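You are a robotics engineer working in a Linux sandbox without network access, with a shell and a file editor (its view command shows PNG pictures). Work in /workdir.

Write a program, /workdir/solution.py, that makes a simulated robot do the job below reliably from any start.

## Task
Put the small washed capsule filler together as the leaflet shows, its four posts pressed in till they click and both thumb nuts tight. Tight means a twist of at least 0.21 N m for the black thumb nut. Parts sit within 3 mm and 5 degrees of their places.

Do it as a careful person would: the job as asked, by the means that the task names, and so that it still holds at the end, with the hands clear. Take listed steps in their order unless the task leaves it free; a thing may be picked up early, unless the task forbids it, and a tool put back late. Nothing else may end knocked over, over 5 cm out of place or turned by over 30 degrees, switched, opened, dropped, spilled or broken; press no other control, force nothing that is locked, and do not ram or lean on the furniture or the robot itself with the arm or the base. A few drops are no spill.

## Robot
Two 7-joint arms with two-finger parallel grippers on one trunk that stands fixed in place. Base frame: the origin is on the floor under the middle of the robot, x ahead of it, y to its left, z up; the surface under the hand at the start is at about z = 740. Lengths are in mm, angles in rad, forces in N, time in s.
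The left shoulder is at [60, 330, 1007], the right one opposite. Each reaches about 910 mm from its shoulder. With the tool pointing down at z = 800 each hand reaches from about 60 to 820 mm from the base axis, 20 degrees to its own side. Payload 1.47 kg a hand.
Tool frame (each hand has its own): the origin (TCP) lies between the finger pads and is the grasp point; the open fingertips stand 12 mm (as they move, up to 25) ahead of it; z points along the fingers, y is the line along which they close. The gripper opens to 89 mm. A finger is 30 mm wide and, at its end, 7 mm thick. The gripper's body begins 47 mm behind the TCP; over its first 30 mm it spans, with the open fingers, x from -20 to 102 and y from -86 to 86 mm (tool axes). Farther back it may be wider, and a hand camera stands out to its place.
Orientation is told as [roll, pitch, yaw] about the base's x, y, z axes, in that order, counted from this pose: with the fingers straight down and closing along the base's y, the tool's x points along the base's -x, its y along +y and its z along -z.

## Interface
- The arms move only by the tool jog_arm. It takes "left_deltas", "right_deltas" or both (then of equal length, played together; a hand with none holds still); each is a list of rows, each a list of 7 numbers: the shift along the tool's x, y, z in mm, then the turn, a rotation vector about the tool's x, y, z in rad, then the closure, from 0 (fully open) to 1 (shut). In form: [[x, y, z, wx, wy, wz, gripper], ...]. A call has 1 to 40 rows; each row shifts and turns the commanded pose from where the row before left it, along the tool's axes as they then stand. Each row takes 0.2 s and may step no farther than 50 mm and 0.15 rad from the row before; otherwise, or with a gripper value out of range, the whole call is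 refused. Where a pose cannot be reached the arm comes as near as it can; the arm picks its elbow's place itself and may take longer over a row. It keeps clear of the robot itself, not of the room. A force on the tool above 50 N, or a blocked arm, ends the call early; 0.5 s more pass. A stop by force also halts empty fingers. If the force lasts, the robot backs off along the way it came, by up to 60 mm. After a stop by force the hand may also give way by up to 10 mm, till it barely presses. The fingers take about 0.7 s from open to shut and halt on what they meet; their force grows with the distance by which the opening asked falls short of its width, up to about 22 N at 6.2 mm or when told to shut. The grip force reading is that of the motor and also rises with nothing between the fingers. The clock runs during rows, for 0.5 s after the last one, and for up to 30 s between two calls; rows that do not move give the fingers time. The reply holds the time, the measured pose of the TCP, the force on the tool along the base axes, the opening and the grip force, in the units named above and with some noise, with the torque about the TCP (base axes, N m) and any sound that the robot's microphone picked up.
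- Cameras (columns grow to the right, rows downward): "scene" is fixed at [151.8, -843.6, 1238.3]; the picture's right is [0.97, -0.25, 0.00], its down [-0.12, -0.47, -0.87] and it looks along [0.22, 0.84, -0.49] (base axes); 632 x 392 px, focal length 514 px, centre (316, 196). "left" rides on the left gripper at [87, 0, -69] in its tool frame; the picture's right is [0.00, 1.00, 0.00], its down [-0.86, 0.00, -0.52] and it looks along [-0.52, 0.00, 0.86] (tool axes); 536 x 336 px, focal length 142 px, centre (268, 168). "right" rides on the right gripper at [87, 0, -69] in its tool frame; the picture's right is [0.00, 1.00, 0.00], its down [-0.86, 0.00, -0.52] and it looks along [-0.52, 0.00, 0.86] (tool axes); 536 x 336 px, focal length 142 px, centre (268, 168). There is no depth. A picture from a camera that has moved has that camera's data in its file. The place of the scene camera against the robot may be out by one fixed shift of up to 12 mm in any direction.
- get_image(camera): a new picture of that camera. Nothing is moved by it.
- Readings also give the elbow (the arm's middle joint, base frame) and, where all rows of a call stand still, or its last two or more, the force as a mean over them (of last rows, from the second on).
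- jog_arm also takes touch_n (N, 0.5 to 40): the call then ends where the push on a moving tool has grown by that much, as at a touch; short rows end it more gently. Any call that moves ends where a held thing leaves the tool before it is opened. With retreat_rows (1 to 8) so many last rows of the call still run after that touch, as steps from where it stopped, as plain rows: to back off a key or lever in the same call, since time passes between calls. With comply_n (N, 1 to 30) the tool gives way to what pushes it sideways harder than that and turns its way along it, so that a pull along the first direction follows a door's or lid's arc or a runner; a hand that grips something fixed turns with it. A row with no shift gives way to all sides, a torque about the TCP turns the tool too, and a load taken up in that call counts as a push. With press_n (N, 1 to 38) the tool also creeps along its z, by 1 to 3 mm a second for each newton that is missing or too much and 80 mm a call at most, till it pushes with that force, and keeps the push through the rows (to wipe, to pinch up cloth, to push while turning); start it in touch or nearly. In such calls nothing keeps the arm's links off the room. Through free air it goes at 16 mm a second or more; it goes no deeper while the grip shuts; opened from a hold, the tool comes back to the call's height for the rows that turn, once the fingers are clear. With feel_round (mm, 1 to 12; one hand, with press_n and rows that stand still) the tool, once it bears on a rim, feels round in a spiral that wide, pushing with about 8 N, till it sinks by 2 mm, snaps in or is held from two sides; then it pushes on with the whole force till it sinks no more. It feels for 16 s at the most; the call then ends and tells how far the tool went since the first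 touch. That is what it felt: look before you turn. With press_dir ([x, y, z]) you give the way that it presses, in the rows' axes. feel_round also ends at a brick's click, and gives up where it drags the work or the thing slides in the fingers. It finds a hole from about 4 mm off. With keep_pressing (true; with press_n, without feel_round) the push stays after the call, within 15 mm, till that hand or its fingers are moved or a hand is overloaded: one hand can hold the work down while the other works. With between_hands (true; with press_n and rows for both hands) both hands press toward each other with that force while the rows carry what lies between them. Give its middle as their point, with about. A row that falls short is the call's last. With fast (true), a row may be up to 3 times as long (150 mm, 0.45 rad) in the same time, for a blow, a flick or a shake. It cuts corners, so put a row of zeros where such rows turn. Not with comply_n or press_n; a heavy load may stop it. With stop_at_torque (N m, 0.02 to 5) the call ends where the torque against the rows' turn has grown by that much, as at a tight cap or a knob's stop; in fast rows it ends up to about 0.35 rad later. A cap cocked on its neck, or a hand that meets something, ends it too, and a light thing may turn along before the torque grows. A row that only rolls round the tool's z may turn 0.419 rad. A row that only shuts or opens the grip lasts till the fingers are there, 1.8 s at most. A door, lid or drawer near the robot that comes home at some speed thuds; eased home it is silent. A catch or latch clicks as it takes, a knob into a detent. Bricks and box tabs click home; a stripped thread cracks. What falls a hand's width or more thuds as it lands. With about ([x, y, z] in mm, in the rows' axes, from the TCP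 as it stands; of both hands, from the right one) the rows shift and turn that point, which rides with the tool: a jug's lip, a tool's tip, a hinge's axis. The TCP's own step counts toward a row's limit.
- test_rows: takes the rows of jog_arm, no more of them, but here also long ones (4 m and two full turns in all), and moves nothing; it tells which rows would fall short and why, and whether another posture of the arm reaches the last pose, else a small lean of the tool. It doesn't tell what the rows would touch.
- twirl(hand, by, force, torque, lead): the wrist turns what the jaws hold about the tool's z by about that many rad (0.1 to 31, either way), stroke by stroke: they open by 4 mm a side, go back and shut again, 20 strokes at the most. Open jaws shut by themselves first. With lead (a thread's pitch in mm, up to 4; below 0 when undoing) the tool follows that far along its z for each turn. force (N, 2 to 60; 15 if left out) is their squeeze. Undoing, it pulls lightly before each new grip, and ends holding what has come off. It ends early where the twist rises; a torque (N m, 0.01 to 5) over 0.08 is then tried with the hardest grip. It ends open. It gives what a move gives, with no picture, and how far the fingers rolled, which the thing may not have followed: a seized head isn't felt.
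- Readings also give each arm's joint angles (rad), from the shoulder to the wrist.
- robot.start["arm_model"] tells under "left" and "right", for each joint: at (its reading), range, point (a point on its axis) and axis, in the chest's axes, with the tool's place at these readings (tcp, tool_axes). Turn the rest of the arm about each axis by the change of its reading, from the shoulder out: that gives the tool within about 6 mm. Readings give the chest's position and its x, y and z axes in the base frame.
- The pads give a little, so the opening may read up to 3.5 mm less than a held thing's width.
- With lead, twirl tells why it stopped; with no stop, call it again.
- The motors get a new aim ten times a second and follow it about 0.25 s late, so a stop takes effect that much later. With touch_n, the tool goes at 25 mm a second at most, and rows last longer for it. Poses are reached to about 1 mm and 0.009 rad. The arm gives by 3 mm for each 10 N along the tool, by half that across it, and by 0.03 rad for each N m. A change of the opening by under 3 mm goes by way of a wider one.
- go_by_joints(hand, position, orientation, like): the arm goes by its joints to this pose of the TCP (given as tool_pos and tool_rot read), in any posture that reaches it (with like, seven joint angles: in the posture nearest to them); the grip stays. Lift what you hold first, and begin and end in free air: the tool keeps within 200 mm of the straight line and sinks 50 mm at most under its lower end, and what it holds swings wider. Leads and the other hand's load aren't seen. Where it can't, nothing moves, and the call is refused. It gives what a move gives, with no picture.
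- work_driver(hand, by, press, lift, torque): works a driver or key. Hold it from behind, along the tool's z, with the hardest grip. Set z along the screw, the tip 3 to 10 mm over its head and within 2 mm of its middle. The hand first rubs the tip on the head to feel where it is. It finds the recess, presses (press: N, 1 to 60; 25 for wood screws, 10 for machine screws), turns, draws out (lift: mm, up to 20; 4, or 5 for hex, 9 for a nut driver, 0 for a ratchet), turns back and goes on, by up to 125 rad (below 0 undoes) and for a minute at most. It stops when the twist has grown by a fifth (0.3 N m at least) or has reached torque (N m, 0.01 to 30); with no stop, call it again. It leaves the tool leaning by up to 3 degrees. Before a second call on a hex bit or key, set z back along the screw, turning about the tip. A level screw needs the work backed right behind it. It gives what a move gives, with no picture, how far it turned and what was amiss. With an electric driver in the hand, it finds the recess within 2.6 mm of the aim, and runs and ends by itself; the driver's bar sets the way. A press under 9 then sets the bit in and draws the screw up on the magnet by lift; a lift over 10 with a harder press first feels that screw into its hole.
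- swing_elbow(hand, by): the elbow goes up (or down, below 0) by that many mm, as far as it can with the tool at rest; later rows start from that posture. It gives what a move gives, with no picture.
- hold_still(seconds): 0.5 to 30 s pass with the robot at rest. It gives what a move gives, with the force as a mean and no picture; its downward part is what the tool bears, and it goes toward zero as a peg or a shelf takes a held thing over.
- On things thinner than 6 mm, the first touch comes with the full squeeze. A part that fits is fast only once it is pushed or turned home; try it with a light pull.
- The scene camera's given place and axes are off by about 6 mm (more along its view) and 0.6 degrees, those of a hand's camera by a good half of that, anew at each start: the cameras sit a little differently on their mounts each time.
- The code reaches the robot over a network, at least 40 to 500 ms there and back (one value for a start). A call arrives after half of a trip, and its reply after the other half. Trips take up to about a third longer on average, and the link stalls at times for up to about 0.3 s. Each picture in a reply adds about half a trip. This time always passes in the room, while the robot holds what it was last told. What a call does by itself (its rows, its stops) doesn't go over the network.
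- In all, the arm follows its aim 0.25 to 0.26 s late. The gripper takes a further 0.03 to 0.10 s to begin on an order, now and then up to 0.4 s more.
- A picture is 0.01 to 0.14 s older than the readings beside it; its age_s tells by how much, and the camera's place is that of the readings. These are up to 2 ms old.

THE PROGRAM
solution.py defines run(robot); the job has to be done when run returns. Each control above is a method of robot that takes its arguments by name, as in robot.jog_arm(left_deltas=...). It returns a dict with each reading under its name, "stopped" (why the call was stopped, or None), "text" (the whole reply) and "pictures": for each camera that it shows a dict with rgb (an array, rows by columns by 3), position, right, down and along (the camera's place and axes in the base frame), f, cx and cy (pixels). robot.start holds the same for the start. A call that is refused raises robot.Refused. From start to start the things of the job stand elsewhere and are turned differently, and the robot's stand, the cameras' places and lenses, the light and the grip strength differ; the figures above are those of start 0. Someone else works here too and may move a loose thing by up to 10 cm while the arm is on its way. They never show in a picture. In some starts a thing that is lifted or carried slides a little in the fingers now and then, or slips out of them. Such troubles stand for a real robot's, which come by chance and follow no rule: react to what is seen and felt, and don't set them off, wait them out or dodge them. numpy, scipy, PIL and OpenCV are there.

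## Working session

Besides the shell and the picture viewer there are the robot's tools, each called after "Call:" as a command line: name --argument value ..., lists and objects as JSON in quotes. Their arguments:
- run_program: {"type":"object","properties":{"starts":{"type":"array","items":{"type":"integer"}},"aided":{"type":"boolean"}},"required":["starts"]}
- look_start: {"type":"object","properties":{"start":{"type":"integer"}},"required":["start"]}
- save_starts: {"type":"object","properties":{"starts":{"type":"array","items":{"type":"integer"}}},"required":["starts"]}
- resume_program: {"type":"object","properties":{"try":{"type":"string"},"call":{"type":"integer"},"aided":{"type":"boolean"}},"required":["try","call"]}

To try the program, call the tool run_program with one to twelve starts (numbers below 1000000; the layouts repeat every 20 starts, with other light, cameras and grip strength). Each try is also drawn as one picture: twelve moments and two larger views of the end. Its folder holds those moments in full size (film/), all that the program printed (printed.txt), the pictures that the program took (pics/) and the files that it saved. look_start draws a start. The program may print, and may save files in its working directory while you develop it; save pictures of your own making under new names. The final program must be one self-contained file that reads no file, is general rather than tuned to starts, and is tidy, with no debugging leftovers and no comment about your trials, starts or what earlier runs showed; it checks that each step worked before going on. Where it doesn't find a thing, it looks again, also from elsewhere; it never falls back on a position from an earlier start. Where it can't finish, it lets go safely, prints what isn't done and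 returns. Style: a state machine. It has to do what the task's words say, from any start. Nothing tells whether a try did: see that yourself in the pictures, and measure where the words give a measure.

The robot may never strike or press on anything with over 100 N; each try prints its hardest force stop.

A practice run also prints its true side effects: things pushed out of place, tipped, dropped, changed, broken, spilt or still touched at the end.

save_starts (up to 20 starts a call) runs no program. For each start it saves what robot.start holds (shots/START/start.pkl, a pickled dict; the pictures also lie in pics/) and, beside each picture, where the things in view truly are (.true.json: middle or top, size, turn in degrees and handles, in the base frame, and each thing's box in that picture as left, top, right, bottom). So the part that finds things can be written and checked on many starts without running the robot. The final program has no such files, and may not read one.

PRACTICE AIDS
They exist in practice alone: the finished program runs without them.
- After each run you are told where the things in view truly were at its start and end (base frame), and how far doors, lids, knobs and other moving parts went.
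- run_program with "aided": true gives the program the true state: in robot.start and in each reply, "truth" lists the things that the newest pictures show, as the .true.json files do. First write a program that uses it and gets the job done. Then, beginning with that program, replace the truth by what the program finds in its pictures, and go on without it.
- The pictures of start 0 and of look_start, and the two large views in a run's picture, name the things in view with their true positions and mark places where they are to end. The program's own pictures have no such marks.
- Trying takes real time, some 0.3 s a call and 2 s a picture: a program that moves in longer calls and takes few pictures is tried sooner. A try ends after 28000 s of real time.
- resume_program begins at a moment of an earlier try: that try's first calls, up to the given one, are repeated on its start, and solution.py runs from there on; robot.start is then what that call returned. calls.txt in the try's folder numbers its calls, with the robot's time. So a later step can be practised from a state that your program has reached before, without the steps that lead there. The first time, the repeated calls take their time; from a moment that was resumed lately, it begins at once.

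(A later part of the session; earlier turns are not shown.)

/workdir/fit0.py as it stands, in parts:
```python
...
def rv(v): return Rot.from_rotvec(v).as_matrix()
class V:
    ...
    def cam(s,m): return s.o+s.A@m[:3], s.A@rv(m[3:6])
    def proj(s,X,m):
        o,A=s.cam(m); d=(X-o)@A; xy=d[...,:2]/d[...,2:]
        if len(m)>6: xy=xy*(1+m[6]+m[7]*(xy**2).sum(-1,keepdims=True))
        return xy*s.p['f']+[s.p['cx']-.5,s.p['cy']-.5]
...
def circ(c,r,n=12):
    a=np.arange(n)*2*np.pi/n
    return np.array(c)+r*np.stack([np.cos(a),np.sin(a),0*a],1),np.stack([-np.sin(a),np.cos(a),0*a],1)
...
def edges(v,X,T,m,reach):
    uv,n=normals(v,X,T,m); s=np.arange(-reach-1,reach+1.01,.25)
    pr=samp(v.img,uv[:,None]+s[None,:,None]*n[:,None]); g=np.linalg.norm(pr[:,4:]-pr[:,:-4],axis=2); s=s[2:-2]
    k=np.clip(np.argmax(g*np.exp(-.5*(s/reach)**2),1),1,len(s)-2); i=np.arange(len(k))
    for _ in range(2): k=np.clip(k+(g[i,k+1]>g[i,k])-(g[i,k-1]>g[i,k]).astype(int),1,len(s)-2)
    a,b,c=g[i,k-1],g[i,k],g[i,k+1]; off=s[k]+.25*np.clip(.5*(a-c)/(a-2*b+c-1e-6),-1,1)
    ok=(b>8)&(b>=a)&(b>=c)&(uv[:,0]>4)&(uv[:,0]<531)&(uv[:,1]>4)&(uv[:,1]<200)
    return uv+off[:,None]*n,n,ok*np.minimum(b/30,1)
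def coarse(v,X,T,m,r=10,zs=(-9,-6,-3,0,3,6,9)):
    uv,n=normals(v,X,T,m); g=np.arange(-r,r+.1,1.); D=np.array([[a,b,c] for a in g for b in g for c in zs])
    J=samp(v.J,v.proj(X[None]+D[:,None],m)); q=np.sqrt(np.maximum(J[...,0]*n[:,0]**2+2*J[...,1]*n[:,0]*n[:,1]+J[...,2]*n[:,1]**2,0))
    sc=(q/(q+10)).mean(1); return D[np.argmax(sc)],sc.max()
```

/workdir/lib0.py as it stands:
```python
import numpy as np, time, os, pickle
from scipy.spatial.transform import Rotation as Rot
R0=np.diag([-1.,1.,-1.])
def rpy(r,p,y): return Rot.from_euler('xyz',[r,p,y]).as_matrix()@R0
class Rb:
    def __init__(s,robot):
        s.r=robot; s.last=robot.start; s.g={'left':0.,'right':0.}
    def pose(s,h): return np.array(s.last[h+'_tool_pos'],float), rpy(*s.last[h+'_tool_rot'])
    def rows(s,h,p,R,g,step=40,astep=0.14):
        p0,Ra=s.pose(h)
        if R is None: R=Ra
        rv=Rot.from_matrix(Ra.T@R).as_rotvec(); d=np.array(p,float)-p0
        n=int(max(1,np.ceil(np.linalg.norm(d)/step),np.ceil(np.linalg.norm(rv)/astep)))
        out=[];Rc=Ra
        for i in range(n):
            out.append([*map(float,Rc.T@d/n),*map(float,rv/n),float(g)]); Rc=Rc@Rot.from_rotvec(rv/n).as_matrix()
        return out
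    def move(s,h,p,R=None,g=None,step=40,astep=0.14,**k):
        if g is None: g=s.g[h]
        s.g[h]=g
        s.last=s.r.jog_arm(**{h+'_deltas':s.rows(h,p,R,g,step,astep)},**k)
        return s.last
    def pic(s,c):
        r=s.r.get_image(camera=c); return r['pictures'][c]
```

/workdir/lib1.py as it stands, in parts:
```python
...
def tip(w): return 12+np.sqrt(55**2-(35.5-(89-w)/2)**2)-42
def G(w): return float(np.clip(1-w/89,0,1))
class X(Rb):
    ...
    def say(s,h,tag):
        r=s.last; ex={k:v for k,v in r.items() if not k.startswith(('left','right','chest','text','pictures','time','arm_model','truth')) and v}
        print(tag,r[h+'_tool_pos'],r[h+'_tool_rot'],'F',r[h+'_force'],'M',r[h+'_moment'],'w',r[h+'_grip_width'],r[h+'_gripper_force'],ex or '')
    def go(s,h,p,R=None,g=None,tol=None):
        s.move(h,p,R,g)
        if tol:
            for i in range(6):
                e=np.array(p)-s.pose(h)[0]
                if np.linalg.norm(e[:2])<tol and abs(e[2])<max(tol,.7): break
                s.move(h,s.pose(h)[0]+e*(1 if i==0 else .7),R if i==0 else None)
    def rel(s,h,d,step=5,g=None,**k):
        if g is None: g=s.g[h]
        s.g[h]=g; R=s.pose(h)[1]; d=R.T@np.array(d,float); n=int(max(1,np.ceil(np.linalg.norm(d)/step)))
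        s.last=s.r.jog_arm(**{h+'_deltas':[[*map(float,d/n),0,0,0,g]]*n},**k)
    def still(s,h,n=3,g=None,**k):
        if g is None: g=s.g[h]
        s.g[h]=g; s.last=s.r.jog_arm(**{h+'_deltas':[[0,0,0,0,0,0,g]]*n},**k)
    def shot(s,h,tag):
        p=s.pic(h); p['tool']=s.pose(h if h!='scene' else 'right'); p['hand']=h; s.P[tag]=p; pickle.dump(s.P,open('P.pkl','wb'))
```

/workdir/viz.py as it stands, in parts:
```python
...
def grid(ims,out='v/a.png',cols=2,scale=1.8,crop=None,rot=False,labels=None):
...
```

Call:
run_program --starts '[0]'

```text
start 0: the program ran to its end; ended at 181 s after 113 calls; force stops 1, the hardest at 50 N; side effects: none; picture: runs/007_start0/film.png
truly, at the start (base frame, mm): coil spring middle [447.0, -358.0, 750.0], turned -159.0 degrees; coil spring middle [452.0, -269.0, 762.0], turned 39.0 degrees; coil spring middle [574.0, -269.0, 750.0], turned -166.0 degrees; coil spring middle [344.0, 12.0, 762.0], turned -73.0 degrees; ejector plate middle [537.0, 313.0, 760.0], turned -17.0 degrees; long hole plate middle [285.0, 10.0, 770.0], turned -90.0 degrees; small middle plate middle [275.0, 235.0, 768.0], turned -90.0 degrees; small capping plate middle [377.0, 235.0, 769.0], turned -90.0 degrees; small guard frame middle [344.0, -374.0, 752.0], turned -135.0 degrees; steel washer middle [447.0, -155.0, 761.0], turned -90.0 degrees; steel washer middle [447.0, -195.0, 761.0], turned -90.0 degrees; small blue tamper middle [510.0, -215.0, 770.0], turned -90.0 degrees; white scraper card middle [525.0, 10.0, 779.0], turned -90.0 degrees; guide post middle [345.0, -155.0, 795.0], turned -90.0 degrees; guide post middle [345.0, -195.0, 795.0], turned -90.0 degrees; guide post middle [345.0, -235.0,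 795.0], turned -90.0 degrees
truly, at the end (base frame, mm): coil spring middle [447.0, -358.0, 750.0], turned -159.0 degrees; coil spring middle [452.0, -269.0, 762.0], turned 39.0 degrees; coil spring middle [574.0, -269.0, 750.0], turned -166.0 degrees; coil spring middle [344.0, 12.0, 762.0], turned -73.0 degrees; ejector plate middle [537.0, 313.0, 760.0], turned -17.0 degrees; long hole plate middle [285.0, 10.0, 770.0], turned -90.0 degrees; small middle plate middle [275.0, 235.0, 768.0], turned -90.0 degrees; small capping plate middle [377.0, 235.0, 769.0], turned -90.0 degrees; small guard frame middle [345.0, -374.0, 752.0], turned -135.0 degrees; steel washer middle [447.0, -155.0, 761.0], turned -90.0 degrees; steel washer middle [447.0, -195.0, 761.0], turned -90.0 degrees; small blue tamper middle [510.0, -215.0, 770.0], turned -90.0 degrees; white scraper card middle [525.0, 10.0, 779.0], turned -90.0 degrees; guide post middle [448.0, 59.0, 802.0], turned -86.0 degrees; guide post middle [413.0, 56.0, 802.0], turned -85.0 degrees; guide post middle [430.0, -74.0, 775.0], turned 99.0 degrees
5] F [-0.2, -0.4, 15.8] M [0.01, 0.05, 0.0] w 9.9 21.6 {'stops so far': '1, the hardest at 50 N'}
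open [468.0, -58.6, 810.4] [0.01, 0.0, -0.305] F [0.6, 0.0, -0.4] M [-0.01, 0.01, -0.03] w 23.8 0.0 {'stops so far': '1, the hardest at 50 N'}
at [345.5, -275.7, 836.8] [-0.002, -0.003, -0.297] F [0.5, -0.3, 1.5] M [0.01, 0.0, -0.01] w 27.6 0.0 {'stops so far': '1, the hardest at 50 N'}
shut [345.5, -275.7, 836.9] [0.0, -0.003, -0.297] F [-0.5, -0.4, 0.1] M [0.04, 0.01, 0.02] w 10.2 21.7 {'stops so far': '1, the hardest at 50 N'}
lift [345.6, -274.5, 865.6] [0.0, -0.005, -0.297] F [-0.3, 0.8, -0.4] M [-0.04, 0.02, 0.0] w 10.2 22.2 {'stops so far': '1, the hardest at 50 N'}
over [430.4, -60.4, 857.5] [0.0, 0.004, -0.298] F [-0.7, -0.6, -0.6] M [-0.01, -0.03, -0.03] w 10.2 21.9 {'stops so far': '1, the hardest at 50 N'}
touch depth 0.2 [430.3, -61.3, 854.7] [0.0, 0.002, -0.298] F [-1.0, -0.1, 0.1] M [0.0, -0.01, -0.04] w 10.2 21.9 {'stopped': "stopped in row 7 (right hand): the force on the tool changed by as much as was asked; the commanded pose now lies on the row's line, as far along as the tool got", 'stops so far': '1, the hardest at 50 N', 'stopped in row 7 (right hand)': "the force on the tool changed by as much as was asked; the commanded pose now lies on the row's line, as far along as the tool got"}
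feel depth 2.2 [430.7, -60.4, 852.7] [-0.002, -0.002, -0.299] F [-1.0, -1.6, 8.6] M [-0.19, 0.12, -0.02] w 10.2 21.8 {'the right tool went since the first touch': [0.2, 0.6, -1.9], 'stops so far': '1, the hardest at 50 N'}
['chest position: [-0.1, 0.1, 1006.9]', 'chest axes: [[1.0, 0.0, 0.0001], [0.0, 1.0, 0.0], [-0.0001, 0.0, 1.0]]', 'stops so far: 1, the hardest at 50 N']
press 12 depth 2.3 [431.2, -59.9, 852.6] [-0.002, -0.001, -0.297] F [-1.9, -1.8, 11.3] M [-0.14, 0.09, 0.01] w 10.2 21.7 {'stops so far': '1, the hardest at 50 N'}
press 20 depth 4.8 [433.1, -59.5, 850.1] [0.0, -0.007, -0.297] F [-1.2, -3.0, 16.7] M [-0.24, 0.07, 0.01] w 10.2 21.5 {'stops so far': '1, the hardest at 50 N'}
press 28 depth 17.6 [432.7, -58.3, 837.3] [0.005, -0.007, -0.297] F [-1.1, -2.3, 17.3] M [-0.18, 0.03, 0.01] w 10.2 21.6 {'stops so far': '1, the hardest at 50 N'}
press 36 depth 44.5 [432.9, -57.2, 810.4] [0.009, -0.007, -0.295] F [-0.7, -0.6, 14.1] M [0.01, 0.04, 0.01] w 9.8 21.7 {'stops so far': '1, the hardest at 50 N'}
open [432.9, -57.3, 810.6] [0.009, -0.007, -0.293] F [-0.3, 0.1, 0.4] M [-0.01, 0.01, -0.01] w 23.8 0.1 {'stops so far': '1, the hardest at 50 N'}
```

```bash
cd /workdir; d=$(ls -d runs/* | tail -1); echo $d; cut -c1-260 $d/printed.txt | head -24
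```

```text
runs/007_start0
at [346.6, -153.7, 836.2] [-0.003, -0.004, -0.299] F [-0.2, -0.3, -0.5] M [-0.03, -0.04, 0.02] w 27.8 0.1 
shut [346.3, -154.0, 836.3] [-0.005, -0.003, -0.299] F [-1.0, -0.1, 0.7] M [-0.02, 0.02, 0.0] w 10.2 21.9 
lift [346.8, -154.1, 866.4] [-0.002, -0.004, -0.298] F [1.0, 0.0, -1.1] M [0.01, 0.0, -0.02] w 10.2 22.3 
over [463.8, 81.4, 857.4] [0.002, -0.002, -0.297] F [0.5, 0.6, -0.9] M [0.0, -0.01, -0.01] w 10.2 21.3 
touch depth 10.4 [464.1, 80.5, 843.9] [0.0, -0.005, -0.297] F [-0.1, -1.3, 1.3] M [-0.04, -0.04, -0.06] w 10.2 21.5 {'stopped': "stopped in row 18 (right hand): the force on the tool changed by as much as was asked; the commanded pose now lies on the row's lin
press 12 depth 11.5 [464.2, 80.2, 842.8] [0.001, -0.003, -0.298] F [-1.5, -6.4, 12.0] M [-0.14, 0.04, 0.0] w 10.2 21.6 {'heard': 'snap'}
press 20 depth 15.1 [464.7, 80.4, 839.2] [0.001, -0.002, -0.298] F [-5.8, -8.0, 17.6] M [-0.22, 0.14, 0.0] w 10.2 22.0 
press 28 depth 33.3 [465.6, 80.2, 821.0] [0.001, -0.003, -0.3] F [-1.6, -7.3, 14.2] M [-0.16, 0.13, 0.03] w 10.2 21.6 
press 36 depth 36.7 [465.6, 79.9, 817.6] [0.002, -0.002, -0.297] F [0.8, -1.0, 0.4] M [-0.05, -0.04, 0.01] w 10.2 22.0 {'stopped': 'stopped in row 3 (right hand): the force on the tool passed its limit at 50 N (the readings are from after the stop); the comman
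open [466.2, 79.9, 817.6] [0.002, -0.002, -0.297] F [0.2, 1.0, 0.0] M [0.01, 0.02, -0.01] w 24.1 0.1 {'stops so far': '1, the hardest at 50 N'}
at [344.7, -194.0, 835.8] [0.006, 0.002, -0.304] F [-0.3, -0.4, -0.6] M [-0.03, 0.03, 0.02] w 28.2 0.0 {'stops so far': '1, the hardest at 50 N'}
shut [344.7, -194.1, 835.9] [0.004, 0.002, -0.304] F [-0.5, -0.8, 0.1] M [-0.02, 0.0, 0.01] w 9.9 22.0 {'stops so far': '1, the hardest at 50 N'}
lift [344.8, -196.0, 863.9] [0.006, 0.002, -0.304] F [-0.2, -0.6, 0.0] M [0.0, -0.02, -0.01] w 9.9 22.0 {'stops so far': '1, the hardest at 50 N'}
over [427.7, 81.3, 857.2] [-0.007, 0.002, -0.293] F [0.2, -0.3, -0.4] M [0.02, -0.01, 0.01] w 9.9 22.1 {'stops so far': '1, the hardest at 50 N'}
touch depth 11.4 [426.5, 81.2, 842.5] [-0.007, 0.002, -0.293] F [-1.6, 0.0, -1.5] M [0.07, 0.01, 0.02] w 9.9 21.9 {'stopped': "stopped in row 17 (right hand): the force on the tool changed by as much as was asked; the commanded pose now lies on the row's line,
press 12 depth 11.4 [426.6, 81.3, 842.5] [-0.005, 0.004, -0.295] F [-5.5, -3.7, 11.9] M [-0.08, 0.15, 0.02] w 9.9 22.4 {'stops so far': '1, the hardest at 50 N'}
press 20 depth 15.0 [427.5, 81.3, 838.9] [-0.004, 0.002, -0.295] F [-7.5, -6.5, 18.5] M [-0.1, 0.21, 0.03] w 9.9 21.5 {'stops so far': '1, the hardest at 50 N'}
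press 28 depth 31.8 [429.8, 80.2, 822.1] [-0.002, 0.0, -0.298] F [-2.9, -7.3, 15.0] M [-0.13, 0.12, 0.05] w 9.9 21.7 {'stops so far': '1, the hardest at 50 N'}
press 36 depth 55.0 [431.0, 80.1, 798.9] [-0.002, -0.002, -0.298] F [-1.3, -5.8, 15.4] M [-0.12, 0.1, 0.03] w 9.9 21.9 {'stops so far': '1, the hardest at 50 N'}
open [431.1, 80.0, 799.0] [-0.002, -0.002, -0.298] F [1.2, 0.5, 0.7] M [-0.01, 0.0, 0.02] w 23.5 0.1 {'stops so far': '1, the hardest at 50 N'}
at [345.6, -234.8, 835.4] [0.005, 0.0, -0.305] F [0.7, -0.2, 0.1] M [-0.04, 0.02, -0.01] w 27.7 0.0 {'stops so far': '1, the hardest at 50 N'}
shut [345.2, -234.9, 835.0] [0.005, 0.0, -0.305] F [-0.2, 0.2, -0.2] M [0.01, 0.03, 0.0] w 9.8 21.9 {'stops so far': '1, the hardest at 50 N'}
lift [345.8, -234.2, 864.2] [0.005, 0.0, -0.305] F [-0.4, -0.2, -0.3] M [-0.02, -0.01, 0.01] w 9.8 22.2 {'stops so far': '1, the hardest at 50 N'}
over [464.7, -59.6, 855.7] [0.003, -0.002, -0.304] F [1.0, 0.3, -0.9] M [0.02, -0.02, -0.03] w 9.8 22.1 {'stops so far': '1, the hardest at 50 N'}
```

```bash
cd /workdir
python - <<'E'
from viz import *
P=pickle.load(open('runs/007_start0/P.pkl','rb'))
grid([P[k]['rgb'] for k in ('h0','p0','q0','h1','h2','end')],cols=3,scale=2.4,crop=(140,50,400,230))
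E
```

```text
(no output)
```

View /workdir/v/a.png

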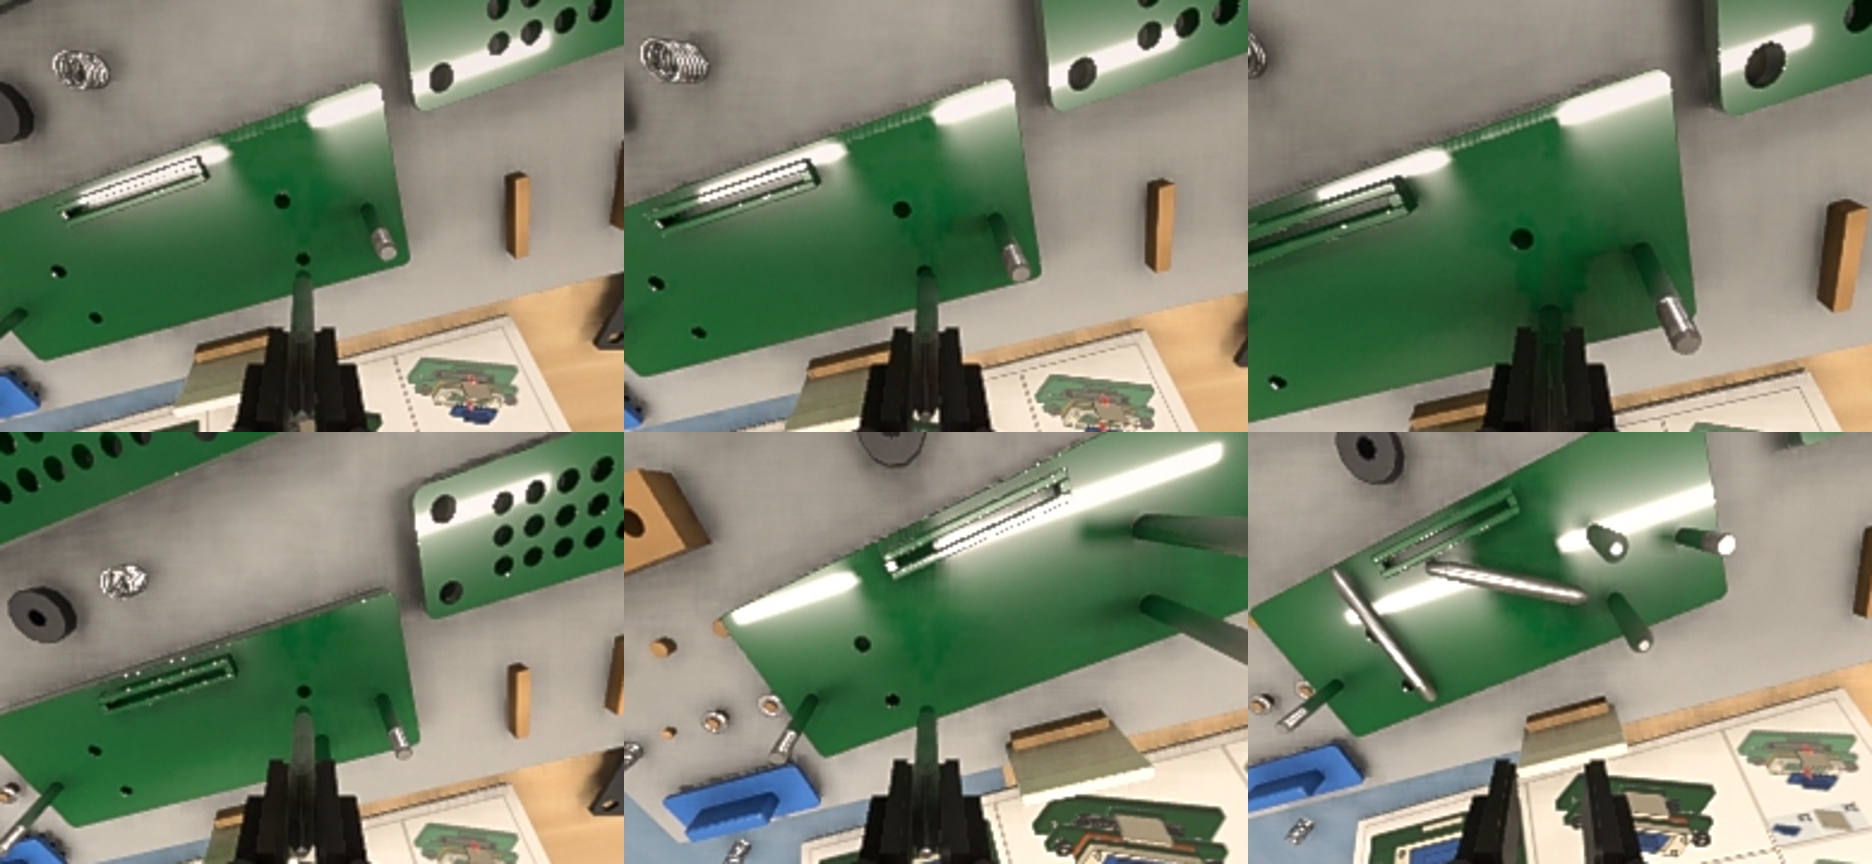

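```bash
cd /workdir; grep -n -o "^[a-z]* [a-z0-9]* [a-z0-9.]*\|'heard': '[a-z ,]*'" runs/007_start0/printed.txt | grep -B1 heard; sed -i "s/ex={k:v for k,v in r.items() if not k.startswith(('left','right','chest','text','pictures','time','arm_model','truth')) and v}/ex={k:str(v)[:70] for k,v in r.items() if not k.startswith(('left','right','chest','text','pictures','time','arm_model','truth','stopped in','stops so')) and v}/" lib1.py
cat > solution.py <<'E'
import sys; sys.path.insert(0,'/workdir')
from lib1 import *
PARK={'left':[330,480,1020],'right':[330,-480,1020]}
def run(robot):
    b=X(robot); h='right'; b.move('left',PARK['left'],rpy(0,0,0.5)); R=rpy(0,0,-0.3)
    for i,(sx,sy,ex) in enumerate([(463,80,0),(427,80,1.0),(463,-60,1.7),(427,-60,2.5)]):
        y=-155-40*i
        b.go(h,[345,y,900],R,G(28)); b.go(h,[345,y,866],R,tol=.6); b.rel(h,[0,0,-30])
        b.still(h,1,g=1); t=b.pose(h)[0]; off=np.array([345,y,752])-t; off[:2]=0
        b.rel(h,[0,0,30],3); b.rel(h,[0,0,75],20); b.shot(h,f'u{i}')
        tg=np.array([sx+ex,sy,770])-off
        b.go(h,tg+[0,0,85],R); b.go(h,tg+[0,0,20],R); b.go(h,tg+[0,0,3],R,tol=.4)
        z0=tg[2]
        b.rel(h,[0,0,-22],1,touch_n=5); b.say(h,f'touch depth {z0-b.pose(h)[0][2]:.1f}')
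        if z0-b.pose(h)[0][2]<3:
            b.still(h,2,press_n=8,feel_round=4); b.say(h,f'feel depth {z0-b.pose(h)[0][2]:.1f}')
        for F in (8,11,14):
            if 'heard' in b.last: break
            b.still(h,5,press_n=F); b.say(h,f'press {F} depth {z0-b.pose(h)[0][2]:.1f}')
        b.rel(h,[0,0,3],.5,touch_n=3); b.say(h,'pull')
        b.still(h,1,g=G(24)); b.rel(h,[0,0,60],10)
    b.go(h,[480,10,920],R); b.shot(h,'posts'); b.go(h,PARK[h],rpy(0,0,-.7))
    h='left'
    def plate(c,yaw,ztop,thick,zend,tag,depth):
        R=rpy(0,0,yaw); zt=ztop-depth+tip(58)
        b.go(h,[*c,900],R,G(76)); b.go(h,[*c,zt+20],R,tol=.6); b.shot(h,tag+'0'); b.go(h,[*c,zt],R,tol=.5); b.say(h,tag+' at')
        b.still(h,1,g=1); b.say(h,'shut'); off=np.array([*c,ztop-thick])-b.pose(h)[0]
        b.rel(h,[0,0,20],4); b.rel(h,[0,0,90],20); b.shot(h,tag+'1')
        R2=rpy(0,0,np.pi/2); off=R2@R.T@off; tg=np.array([445,10,845.5])-off
        b.go(h,tg+[0,0,25],R2); b.go(h,tg+[0,0,4],R2,tol=.5); b.shot(h,tag+'2')
        for k in range(4):
            d=b.pose(h)[0][2]+off[2]-zend
            b.rel(h,[0,0,-min(d+3,40)],2,touch_n=6); b.say(h,f'down, left {b.pose(h)[0][2]+off[2]-zend:.1f}')
            if b.pose(h)[0][2]+off[2]-zend<1.5: break
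        b.shot(h,tag+'3'); b.still(h,1,g=G(70)); b.rel(h,[0,0,100],10); b.shot(h,tag+'4')
    plate((537,313),np.radians(-17+180),757,5,770,'ej',4)
E
```

```text
6:press 12 depth
6:'heard': 'snap'
--
15:touch depth 11.4
15:'heard': 'snap'
```

Call:
run_program --starts '[0]'

```text
start 0: the program ran to its end; ended at 179 s after 127 calls; force stops 0; side effects: none; picture: runs/008_start0/film.png
truly, at the start (base frame, mm): coil spring middle [447.0, -358.0, 750.0], turned -159.0 degrees; coil spring middle [452.0, -269.0, 762.0], turned 39.0 degrees; coil spring middle [574.0, -269.0, 750.0], turned -166.0 degrees; coil spring middle [344.0, 12.0, 762.0], turned -73.0 degrees; ejector plate middle [537.0, 313.0, 760.0], turned -17.0 degrees; long hole plate middle [285.0, 10.0, 770.0], turned -90.0 degrees; small middle plate middle [275.0, 235.0, 768.0], turned -90.0 degrees; small capping plate middle [377.0, 235.0, 769.0], turned -90.0 degrees; small guard frame middle [344.0, -374.0, 752.0], turned -135.0 degrees; steel washer middle [447.0, -155.0, 761.0], turned -90.0 degrees; steel washer middle [447.0, -195.0, 761.0], turned -90.0 degrees; small blue tamper middle [510.0, -215.0, 770.0], turned -90.0 degrees; white scraper card middle [525.0, 10.0, 779.0], turned -90.0 degrees; guide post middle [345.0, -155.0, 795.0], turned -90.0 degrees; guide post middle [345.0, -195.0, 795.0], turned -90.0 degrees; guide post middle [345.0, -235.0, 795.0], turned -90.0 degrees
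truly, at the end (base frame, mm): coil spring middle [447.0, -358.0, 750.0], turned -159.0 degrees; coil spring middle [452.0, -269.0, 762.0], turned 39.0 degrees; coil spring middle [574.0, -269.0, 750.0], turned -166.0 degrees; coil spring middle [344.0, 12.0, 762.0], turned -73.0 degrees; ejector plate middle [445.0, 9.0, 778.0], turned -90.0 degrees; long hole plate middle [285.0, 10.0, 770.0], turned -90.0 degrees; small middle plate middle [275.0, 235.0, 768.0], turned -90.0 degrees; small capping plate middle [377.0, 235.0, 769.0], turned -90.0 degrees; small guard frame middle [344.0, -374.0, 752.0], turned -135.0 degrees; steel washer middle [447.0, -155.0, 761.0], turned -90.0 degrees; steel washer middle [447.0, -195.0, 761.0], turned -90.0 degrees; small blue tamper middle [510.0, -215.0, 770.0], turned -90.0 degrees; white scraper card middle [525.0, 10.0, 779.0], turned -90.0 degrees; guide post middle [464.0, 80.0, 802.0], turned -91.0 degrees; guide post middle [428.0, 80.0, 802.0], turned -91.0 degrees; guide post middle [463.0, -60.0, 802.0], turned -92.0 degrees
ight hand): the force on the tool changed by as muc'}
touch depth 0.5 [428.4, 80.4, 853.6] [0.002, 0.002, -0.299] F [-0.9, 0.1, -1.2] M [0.01, 0.05, 0.01] w 10.1 21.9 {'stopped': 'stopped in row 7 (right hand): the force on the tool changed by as muc'}
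feel depth 11.5 [427.2, 80.5, 842.6] [-0.002, 0.002, -0.296] F [-0.5, -0.6, 0.0] M [0.05, -0.04, 0.03] w 10.1 21.9 {'stopped': 'stopped in row 2 (right hand): it sank and bears again, or is held fro', 'the right tool went since the first touch': '[-0.7, -0.1, -0.8]', 'heard': 'snap'}
pull [426.7, 80.4, 842.6] [-0.002, 0.002, -0.296] F [-1.4, 0.4, -1.1] M [-0.01, 0.03, 0.03] w 10.1 21.6 {'stopped': 'stopped in row 5 (right hand): the force on the tool changed by as muc'}
touch depth -0.2 [465.1, -59.6, 854.0] [0.002, 0.002, -0.3] F [0.1, 0.3, 0.5] M [-0.04, -0.02, 0.02] w 9.7 22.1 {'stopped': 'stopped in row 6 (right hand): the force on the tool changed by as muc'}
feel depth 12.4 [463.4, -60.2, 841.4] [0.01, -0.005, -0.297] F [-0.4, 1.1, 0.4] M [-0.07, -0.01, 0.01] w 9.7 22.3 {'stopped': 'stopped in row 2 (right hand): it sank and bears again, or is held fro', 'the right tool went since the first touch': '[-2.3, -0.9, -12.4]', 'heard': 'snap'}
pull [463.4, -60.2, 841.4] [0.01, -0.005, -0.297] F [-0.8, 1.1, 0.6] M [-0.08, -0.03, 0.03] w 9.7 22.2 {'stopped': 'stopped in row 3 (right hand): the force on the tool changed by as muc'}
touch depth 1.7 [428.9, -58.7, 853.8] [-0.007, 0.002, -0.298] F [0.9, -0.6, 0.0] M [-0.05, 0.02, 0.0] w 9.9 22.0 {'stopped': 'stopped in row 8 (right hand): the force on the tool changed by as muc'}
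feel depth 11.6 [428.1, -60.1, 843.9] [-0.002, 0.002, -0.3] F [0.5, -0.6, -0.2] M [0.02, -0.03, 0.03] w 9.9 21.6 {'stopped': 'stopped in row 2 (right hand): it sank and bears again, or is held fro', 'the right tool went since the first touch': '[-0.8, -1.0, -0.9]', 'heard': 'snap'}
pull [427.8, -60.0, 843.9] [-0.002, 0.002, -0.3] F [-0.9, -1.4, -0.5] M [0.01, 0.0, -0.03] w 9.9 21.5 {'stopped': 'stopped in row 6 (right hand): the force on the tool changed by as muc'}
ej at [537.2, 313.4, 774.2] [-0.003, 0.004, 2.849] F [0.1, 0.1, -0.3] M [-0.03, -0.01, -0.02] w 76.0 0.0 
shut [537.3, 313.2, 774.4] [0.005, 0.003, 2.848] F [0.5, 0.4, 0.5] M [-0.01, -0.02, -0.01] w 57.8 21.7 
down, left 39.8 [445.5, 8.8, 832.2] [0.004, 0.004, 1.571] F [-0.1, 1.0, -1.0] M [0.0, 0.01, 0.02] w 57.8 21.4 
down, left 1.3 [445.4, 8.8, 793.7] [0.006, 0.004, 1.572] F [0.6, 2.9, 2.5] M [0.02, 0.11, 0.01] w 57.8 21.9
```

```bash
cd /workdir
python - <<'E'
from fit0 import *
np.set_printoptions(suppress=True,linewidth=200)
P=pickle.load(open('runs/005_start0/P.pkl','rb')); M=pickle.load(open('mount0.pkl','rb'))
OFF={'left':np.array([-.83,.47,.15]),'right':np.array([-1.02,-.55,-.62])}
def view(p):
    v=V(p); h=p.get('hand','left'); v.o,v.A=v.cam(M[h+'6']); v.o=v.o-OFF[h]; return v
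Z=np.zeros(6)
def fit(name,idx,model,x,reach=(3,2,1.5,1.5)):
    vs=[view(P[i]) for i in idx]; x=np.array(x,float)
    X,T=model(x); d=coarse(vs[0],X,T,Z,25,(0,)); x[:3]+=d[0]
    for r in reach:
        X,T=model(x); E=[edges(v,X,T,Z,r) for v in vs]
        x=least_squares(lambda x:np.concatenate([((v.proj(model(x)[0],Z)-e[0])*e[1]).sum(1)*e[2] for v,e in zip(vs,E)]),x,loss='cauchy',f_scale=.3).x
    print(name,np.round(x,2)); return x
def cat(L,x): 
    R=rv([0,0,x[3]]); return np.concatenate([l[0] for l in L])@R.T+x[:3],np.concatenate([l[1] for l in L])@R.T
def line(a,b,n=12):
    a,b=np.array(a,float),np.array(b,float); return a+np.linspace(.1,.9,n)[:,None]*(b-a),np.tile((b-a)/np.linalg.norm(b-a),(n,1))
def rect(x0,x1,y0,y1,z): return [line((x0,y0,z),(x1,y0,z)),line((x1,y0,z),(x1,y1,z)),line((x1,y1,z),(x0,y1,z)),line((x0,y1,z),(x0,y0,z))]
nut=lambda x:cat([circ((0,0,0),x[3],24),circ((0,0,0),x[4],12)],np.r_[x[:3],0])
fit('nut1',[10,11,12,13,0,1,3,36,37,39],nut,[345,-35,768,14,4])
fit('nut2',[50,49,51,52],nut,[497,-378,756,14,4])
fit('tamper',[50,49,51,52],lambda x:cat(rect(-x[4],x[4],-x[5],x[5],0),x),[510,-215,767,0,20,54])
fit('slot',[10,9,36,37,38,11,16,17,43,44],lambda x:cat(rect(-x[3],x[3],-x[4],x[4],0),np.r_[x[:3],0]),[398,10,778,2.5,36.5],(1.5,1.2,1,1))
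def fr(x):
    X,T=cat([circ((a*18,b*70,0),x[6],16) for a in(-1,1) for b in (-1,1)]+rect(-x[7],x[7],-x[8],x[8],0)+rect(-29,29,-82,82,0),np.zeros(4)); R=rv(x[3:6]); return X@R.T+x[:3],T@R.T
R=Rot.from_euler('z',-45,degrees=True)*Rot.from_euler('x',5,degrees=True)
fit('frame',[45,46,47,48],fr,[344,-374,758,*R.as_rotvec(),5.4,22,56])
E
cat > solution.py <<'E'
import sys; sys.path.insert(0,'/workdir')
from lib1 import *
PARK={'left':[330,480,1020],'right':[330,-480,1020]}
def run(robot):
    b=X(robot); h='right'; b.move('left',[400,200,980],rpy(0,0,1.)); b.move('left',PARK['left'],rpy(0,0,0.5)); R=rpy(0,0,-0.2)
    for i,((x,y,z,yaw),(sx,sy),ex) in enumerate(zip([(447,-358,740,-.3),(452,-269,752,-1.57),(574,-269,740,-.3),(344,12,752,-.2)],[(463,80),(427,80),(463,-60),(427,-60)],(0,1,2,3))):
        R=rpy(0,0,yaw); zt=z+7+25
        b.go(h,[x,y,900],R,G(30)); b.go(h,[x,y,zt+25],R,tol=.6); b.shot(h,f's{i}a'); b.go(h,[x,y,zt],R,tol=.5)
        b.still(h,1,g=[1,G(11),G(12.5),1][i]); b.still(h,2); b.say(h,'shut'); off=z-b.pose(h)[0][2]
        b.rel(h,[0,0,20],4); b.rel(h,[0,0,900-b.pose(h)[0][2]],20); b.shot(h,f's{i}b'); R=rpy(0,0,-.0)
        tg=np.array([sx+ex,sy,845.5-off])
        b.go(h,tg+[0,0,25],R); b.go(h,tg+[0,0,3],R,tol=.5); b.shot(h,f's{i}c')
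        b.rel(h,[0,0,-20],1,touch_n=3); b.say(h,'down'); b.shot(h,f's{i}d')
        if not b.last['stopped']: b.rel(h,[0,0,-47],2,touch_n=4); b.say(h,'down2')
        b.still(h,1,g=G(26)); b.rel(h,[0,0,900-b.pose(h)[0][2]],10); b.shot(h,f's{i}e')
    b.go(h,[480,10,920],R); b.shot(h,'springs')
    def plate(c,yaw,ztop,thick,zend,tag,depth):
        R=rpy(0,0,yaw); zt=ztop-depth+tip(58)
        b.go(h,[*c,900],R,G(76)); b.go(h,[*c,zt+20],R,tol=.6); b.shot(h,tag+'0'); b.go(h,[*c,zt],R,tol=.5)
        b.still(h,1,g=1); b.say(h,'shut'); off=np.array([*c,ztop-thick])-b.pose(h)[0]
        b.rel(h,[0,0,20],4); b.rel(h,[0,0,90],20); b.shot(h,tag+'1')
        R2=rpy(0,0,-np.pi/2); off=R2@R.T@off; tg=np.array([445.3,10,845.5])-off
        b.go(h,tg+[0,0,25],R2); b.go(h,tg+[0,0,4],R2,tol=.5); b.shot(h,tag+'2')
        for k in range(3):
            d=b.pose(h)[0][2]+off[2]-zend
            b.rel(h,[0,0,-min(d+3,40)],2,touch_n=6); b.say(h,f'down, left {b.pose(h)[0][2]+off[2]-zend:.1f}')
            if b.pose(h)[0][2]+off[2]-zend<1.5: break
        b.shot(h,tag+'3'); b.still(h,1,g=G(70)); b.rel(h,[0,0,80],10); b.shot(h,tag+'4')
    plate((285,10),-np.pi/2,776,12,795,'long',13)
E
```

```text
nut1 [346.17 -38.09 767.99  13.62   4.17]
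nut2 [ 496.62 -364.56  756.32   13.73    3.79]
tamper [ 510.07 -214.83  766.45    0.01   19.64   53.21]
slot [398.1    9.91 779.46   2.36  36.05]
frame [ 344.39 -374.84  758.66    0.08    0.03   -0.77    5.32   21.68   55.62]
```

Call:
resume_program --try "008_start0" --call 127

```text
start 0: the program ran to its end; ended at 350 s after 145 calls; force stops 0; side effects: none; picture: runs/009_start0/film.png
truly, at the start (base frame, mm): coil spring middle [447.0, -358.0, 750.0], turned -159.0 degrees; coil spring middle [452.0, -269.0, 762.0], turned 39.0 degrees; coil spring middle [574.0, -269.0, 750.0], turned -166.0 degrees; coil spring middle [344.0, 12.0, 762.0], turned -73.0 degrees; ejector plate middle [537.0, 313.0, 760.0], turned -17.0 degrees; long hole plate middle [285.0, 10.0, 770.0], turned -90.0 degrees; small middle plate middle [275.0, 235.0, 768.0], turned -90.0 degrees; small capping plate middle [377.0, 235.0, 769.0], turned -90.0 degrees; small guard frame middle [344.0, -374.0, 752.0], turned -135.0 degrees; steel washer middle [447.0, -155.0, 761.0], turned -90.0 degrees; steel washer middle [447.0, -195.0, 761.0], turned -90.0 degrees; small blue tamper middle [510.0, -215.0, 770.0], turned -90.0 degrees; white scraper card middle [525.0, 10.0, 779.0], turned -90.0 degrees; guide post middle [345.0, -155.0, 795.0], turned -90.0 degrees; guide post middle [345.0, -195.0, 795.0], turned -90.0 degrees; guide post middle [345.0, -235.0, 795.0], turned -90.0 degrees
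truly, at the end (base frame, mm): coil spring middle [427.0, -60.0, 785.0], turned -57.0 degrees; ejector plate middle [445.0, 9.0, 778.0], turned -90.0 degrees; long hole plate middle [446.0, 11.0, 801.0], turned -90.0 degrees; small middle plate middle [275.0, 235.0, 768.0], turned -90.0 degrees; small capping plate middle [377.0, 235.0, 769.0], turned -90.0 degrees; small guard frame middle [344.0, -374.0, 752.0], turned -135.0 degrees; steel washer middle [447.0, -155.0, 761.0], turned -90.0 degrees; steel washer middle [447.0, -195.0, 761.0], turned -90.0 degrees; small blue tamper middle [510.0, -215.0, 770.0], turned -90.0 degrees; white scraper card middle [525.0, 10.0, 779.0], turned -90.0 degrees; guide post middle [464.0, 80.0, 802.0], turned -91.0 degrees; guide post middle [428.0, 80.0, 802.0], turned -91.0 degrees; guide post middle [463.0, -60.0, 802.0], turned -92.0 degrees; guide post middle [427.0, -60.0, 802.0], turned -91.0 degrees; black thumb nut middle [496.0, -365.0, 748.0], turned 161.0 degrees; black thumb nut middle [346.0, -38.0, 760.0], turned -85.0 degrees
shut [446.3, -357.9, 772.4] [-0.006, -0.002, -0.304] F [-0.1, 0.5, -0.3] M [-0.02, 0.01, 0.03] w 14.8 21.8 
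down [462.9, 80.6, 861.0] [-0.004, 0.0, -0.005] F [0.4, 0.9, 0.0] M [0.03, -0.03, 0.01] w 14.8 22.1 
down2 [463.3, 80.5, 813.5] [-0.004, 0.0, -0.005] F [-0.2, 0.4, 0.6] M [0.01, -0.01, -0.01] w 14.8 21.8 
shut [452.1, -269.5, 784.1] [0.0, -0.002, -1.566] F [-0.6, 0.2, 0.7] M [0.04, -0.02, -0.01] w 14.8 13.0 
down [428.0, 80.5, 869.3] [0.0, 0.0, -0.004] F [0.5, -0.8, 1.0] M [-0.05, -0.03, 0.02] w 14.8 12.7 {'stopped': 'stopped in row 12 (right hand): the force on the tool changed by as mu'}
shut [573.9, -268.7, 771.9] [-0.002, -0.002, -0.303] F [0.2, 0.9, 0.1] M [0.0, 0.02, 0.01] w 15.4 8.4 
down [464.0, -59.6, 866.7] [-0.002, 0.004, 0.0] F [-0.6, 0.7, 0.3] M [-0.03, -0.04, 0.03] w 15.4 8.2 {'stopped': 'stopped in row 15 (right hand): the force on the tool changed by as mu'}
shut [343.8, 12.3, 784.6] [0.0, -0.005, -0.208] F [-0.1, -0.2, 0.8] M [0.05, 0.01, 0.0] w 15.4 22.1 
down [428.6, -59.6, 873.1] [-0.002, -0.007, 0.0] F [-0.5, -0.3, 0.1] M [0.0, 0.01, 0.0] w 15.4 21.9 {'stopped': 'stopped in row 8 (right hand): the force on the tool changed by as muc'}
shut [284.9, 10.6, 784.3] [0.009, 0.002, -1.567] F [0.8, -0.6, 0.2] M [0.02, 0.01, 0.0] w 58.0 21.9 
down, left 14.1 [445.2, 11.0, 829.4] [-0.005, -0.004, -1.572] F [0.6, 0.1, -1.4] M [0.01, 0.0, -0.02] w 58.0 22.1 
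down, left 0.3 [445.8, 11.1, 815.6] [0.0, 0.0, -1.573] F [0.6, -0.4, 0.0] M [0.04, -0.03, 0.0] w 58.0 21.9 {'stopped': 'stopped in row 9 (right hand): the force on the tool changed by as muc'}
```

```bash
cd /workdir
tail -1 runs/009_start0/calls.txt; python - <<'E'
from viz import *
P=pickle.load(open('runs/009_start0/P.pkl','rb'))
grid([P[k]['rgb'] for k in ('s0b','s1b','s1c','s3c','s3d')]+[P['springs']['rgb'][:-30][np.r_[0:30,0:306]]]+[P[k]['rgb'] for k in ('long1','long2','long4')],cols=3,scale=2.4,crop=(140,70,400,250))
E
```

```text
272 349.5 s get_image
```

View /workdir/v/a.png

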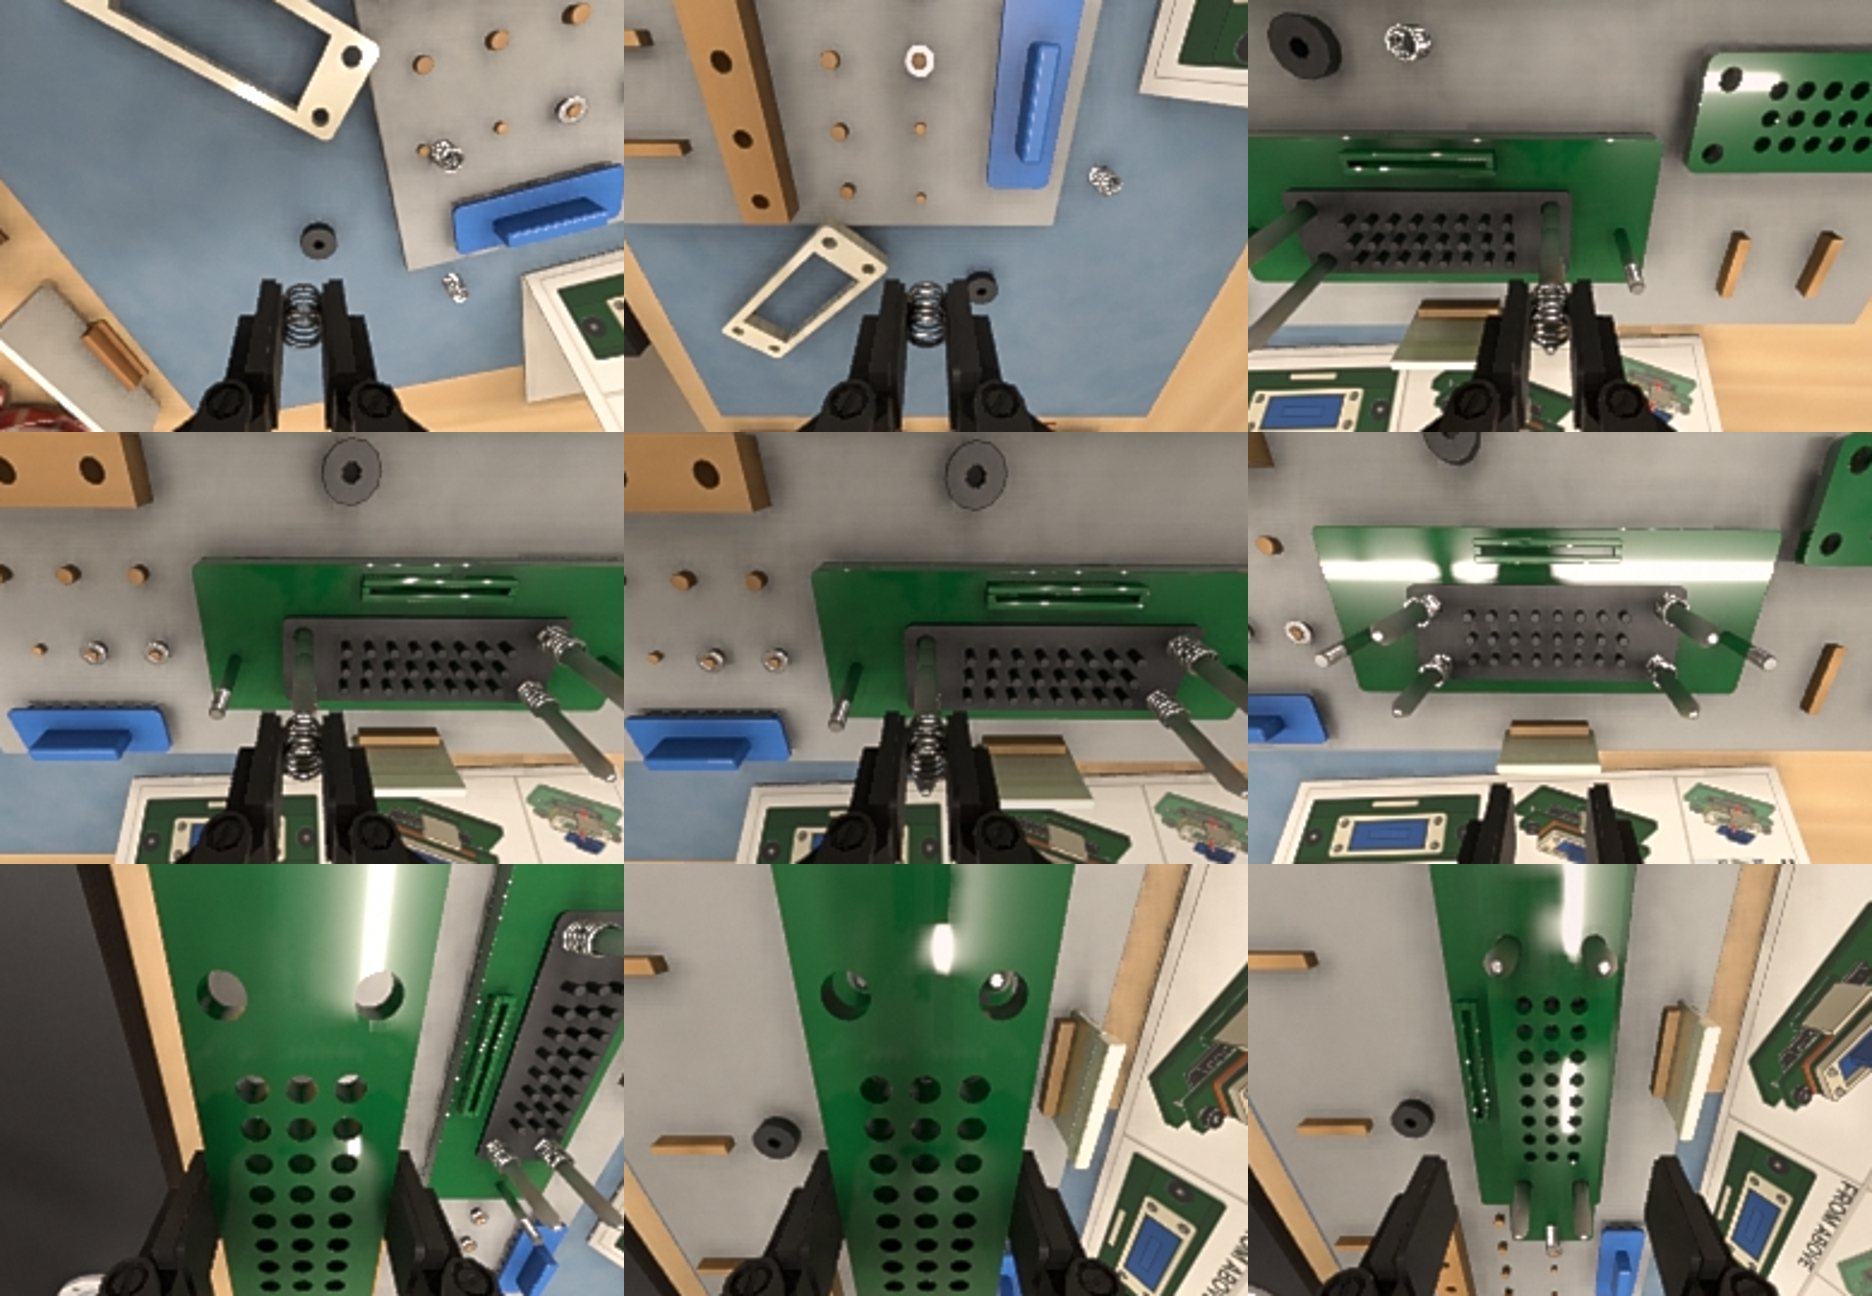

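```bash
cd /workdir; cat > solution.py <<'E'
import sys; sys.path.insert(0,'/workdir')
from lib1 import *
PARK={'left':[330,480,1020],'right':[330,-480,1020]}
def run(robot):
    b=X(robot); h='right'; R=rpy(0,0,-0.2); b.go(h,[445,-50,920],R)
    for i,(y,sy,ex) in enumerate([(-155,122.3,0),(-195,-102,1.2)]):
        zt=758+25; x=447
        b.go(h,[x,y,900],R,G(28)); b.go(h,[x,y,zt+20],R,tol=.6); b.shot(h,f'w{i}a'); b.go(h,[x,y,zt],R,tol=.4)
        b.still(h,1,g=1); b.say(h,'shut'); off=np.array([x,y,760])-b.pose(h)[0]; off[1]=0
        b.rel(h,[0,0,10],1); b.say(h,'up'); b.rel(h,[0,0,900-b.pose(h)[0][2]],20); b.shot(h,f'w{i}b')
        tg=np.array([445.4+ex,sy,822])-off
        b.go(h,tg+[0,0,50],R); b.go(h,tg+[0,0,12],R); b.go(h,tg+[0,0,2.5],R,tol=.4); b.shot(h,f'w{i}c')
        b.rel(h,[0,0,-8],.5,touch_n=2); b.say(h,f'down {tg[2]-b.pose(h)[0][2]:.1f}'); b.shot(h,f'w{i}d')
        if tg[2]-b.pose(h)[0][2]<3:
            b.still(h,2,press_n=4,feel_round=3); b.say(h,f'feel {tg[2]-b.pose(h)[0][2]:.1f}')
        b.rel(h,[0,0,-12+tg[2]-b.pose(h)[0][2]],1,touch_n=4); b.say(h,f'down {tg[2]-b.pose(h)[0][2]:.1f}');  b.shot(h,f'w{i}e')
        b.still(h,1,g=G(26)); b.rel(h,[0,0,40],10); b.shot(h,f'w{i}f'); b.rel(h,[0,0,30],10)
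    for i,((x,y,z),sy,ex) in enumerate([((346.2,-38.1,752),122.3,0),((496.6,-364.6,740),-102,1.2)]):
        R=rpy(0,0,-0.3); zt=z+4+24.7
        b.go(h,[x,y,900],R,G(42)); b.go(h,[x,y,zt+25],R,tol=.6); b.shot(h,f'n{i}a'); b.go(h,[x,y,zt],R,tol=.4)
        b.still(h,1,g=1); b.say(h,'shut'); off=np.array([0,0,z-b.pose(h)[0][2]])
        b.rel(h,[0,0,10],2); b.rel(h,[0,0,900-b.pose(h)[0][2]],20); b.shot(h,f'n{i}b')
        tg=np.array([445.4+ex,sy,822])-off
        b.go(h,tg+[0,0,55],R); b.go(h,tg+[0,0,12],R); b.go(h,tg+[0,0,2.5],R,tol=.4); b.shot(h,f'n{i}c')
        b.rel(h,[0,0,-8],.5,touch_n=3); b.say(h,f'down {tg[2]-b.pose(h)[0][2]:.1f}'); b.shot(h,f'n{i}d')
        for k in range(6):
            b.last=robot.twirl(hand=h,by=[6.3,31,31,31,31,31][k],force=15,torque=0.3,lead=1.25); b.say(h,f'twirl {tg[2]-b.pose(h)[0][2]:.1f}'); b.shot(h,f'n{i}e{k}')
            print([l for l in b.last['text'].split('\n') if not l.startswith(('left_','right_','chest','time'))])
            if b.last['stopped']: break
        b.g[h]=G(42); b.rel(h,[0,0,40],10); b.shot(h,f'n{i}f'); b.rel(h,[0,0,30],10)
E
```

```text
(no output)
```

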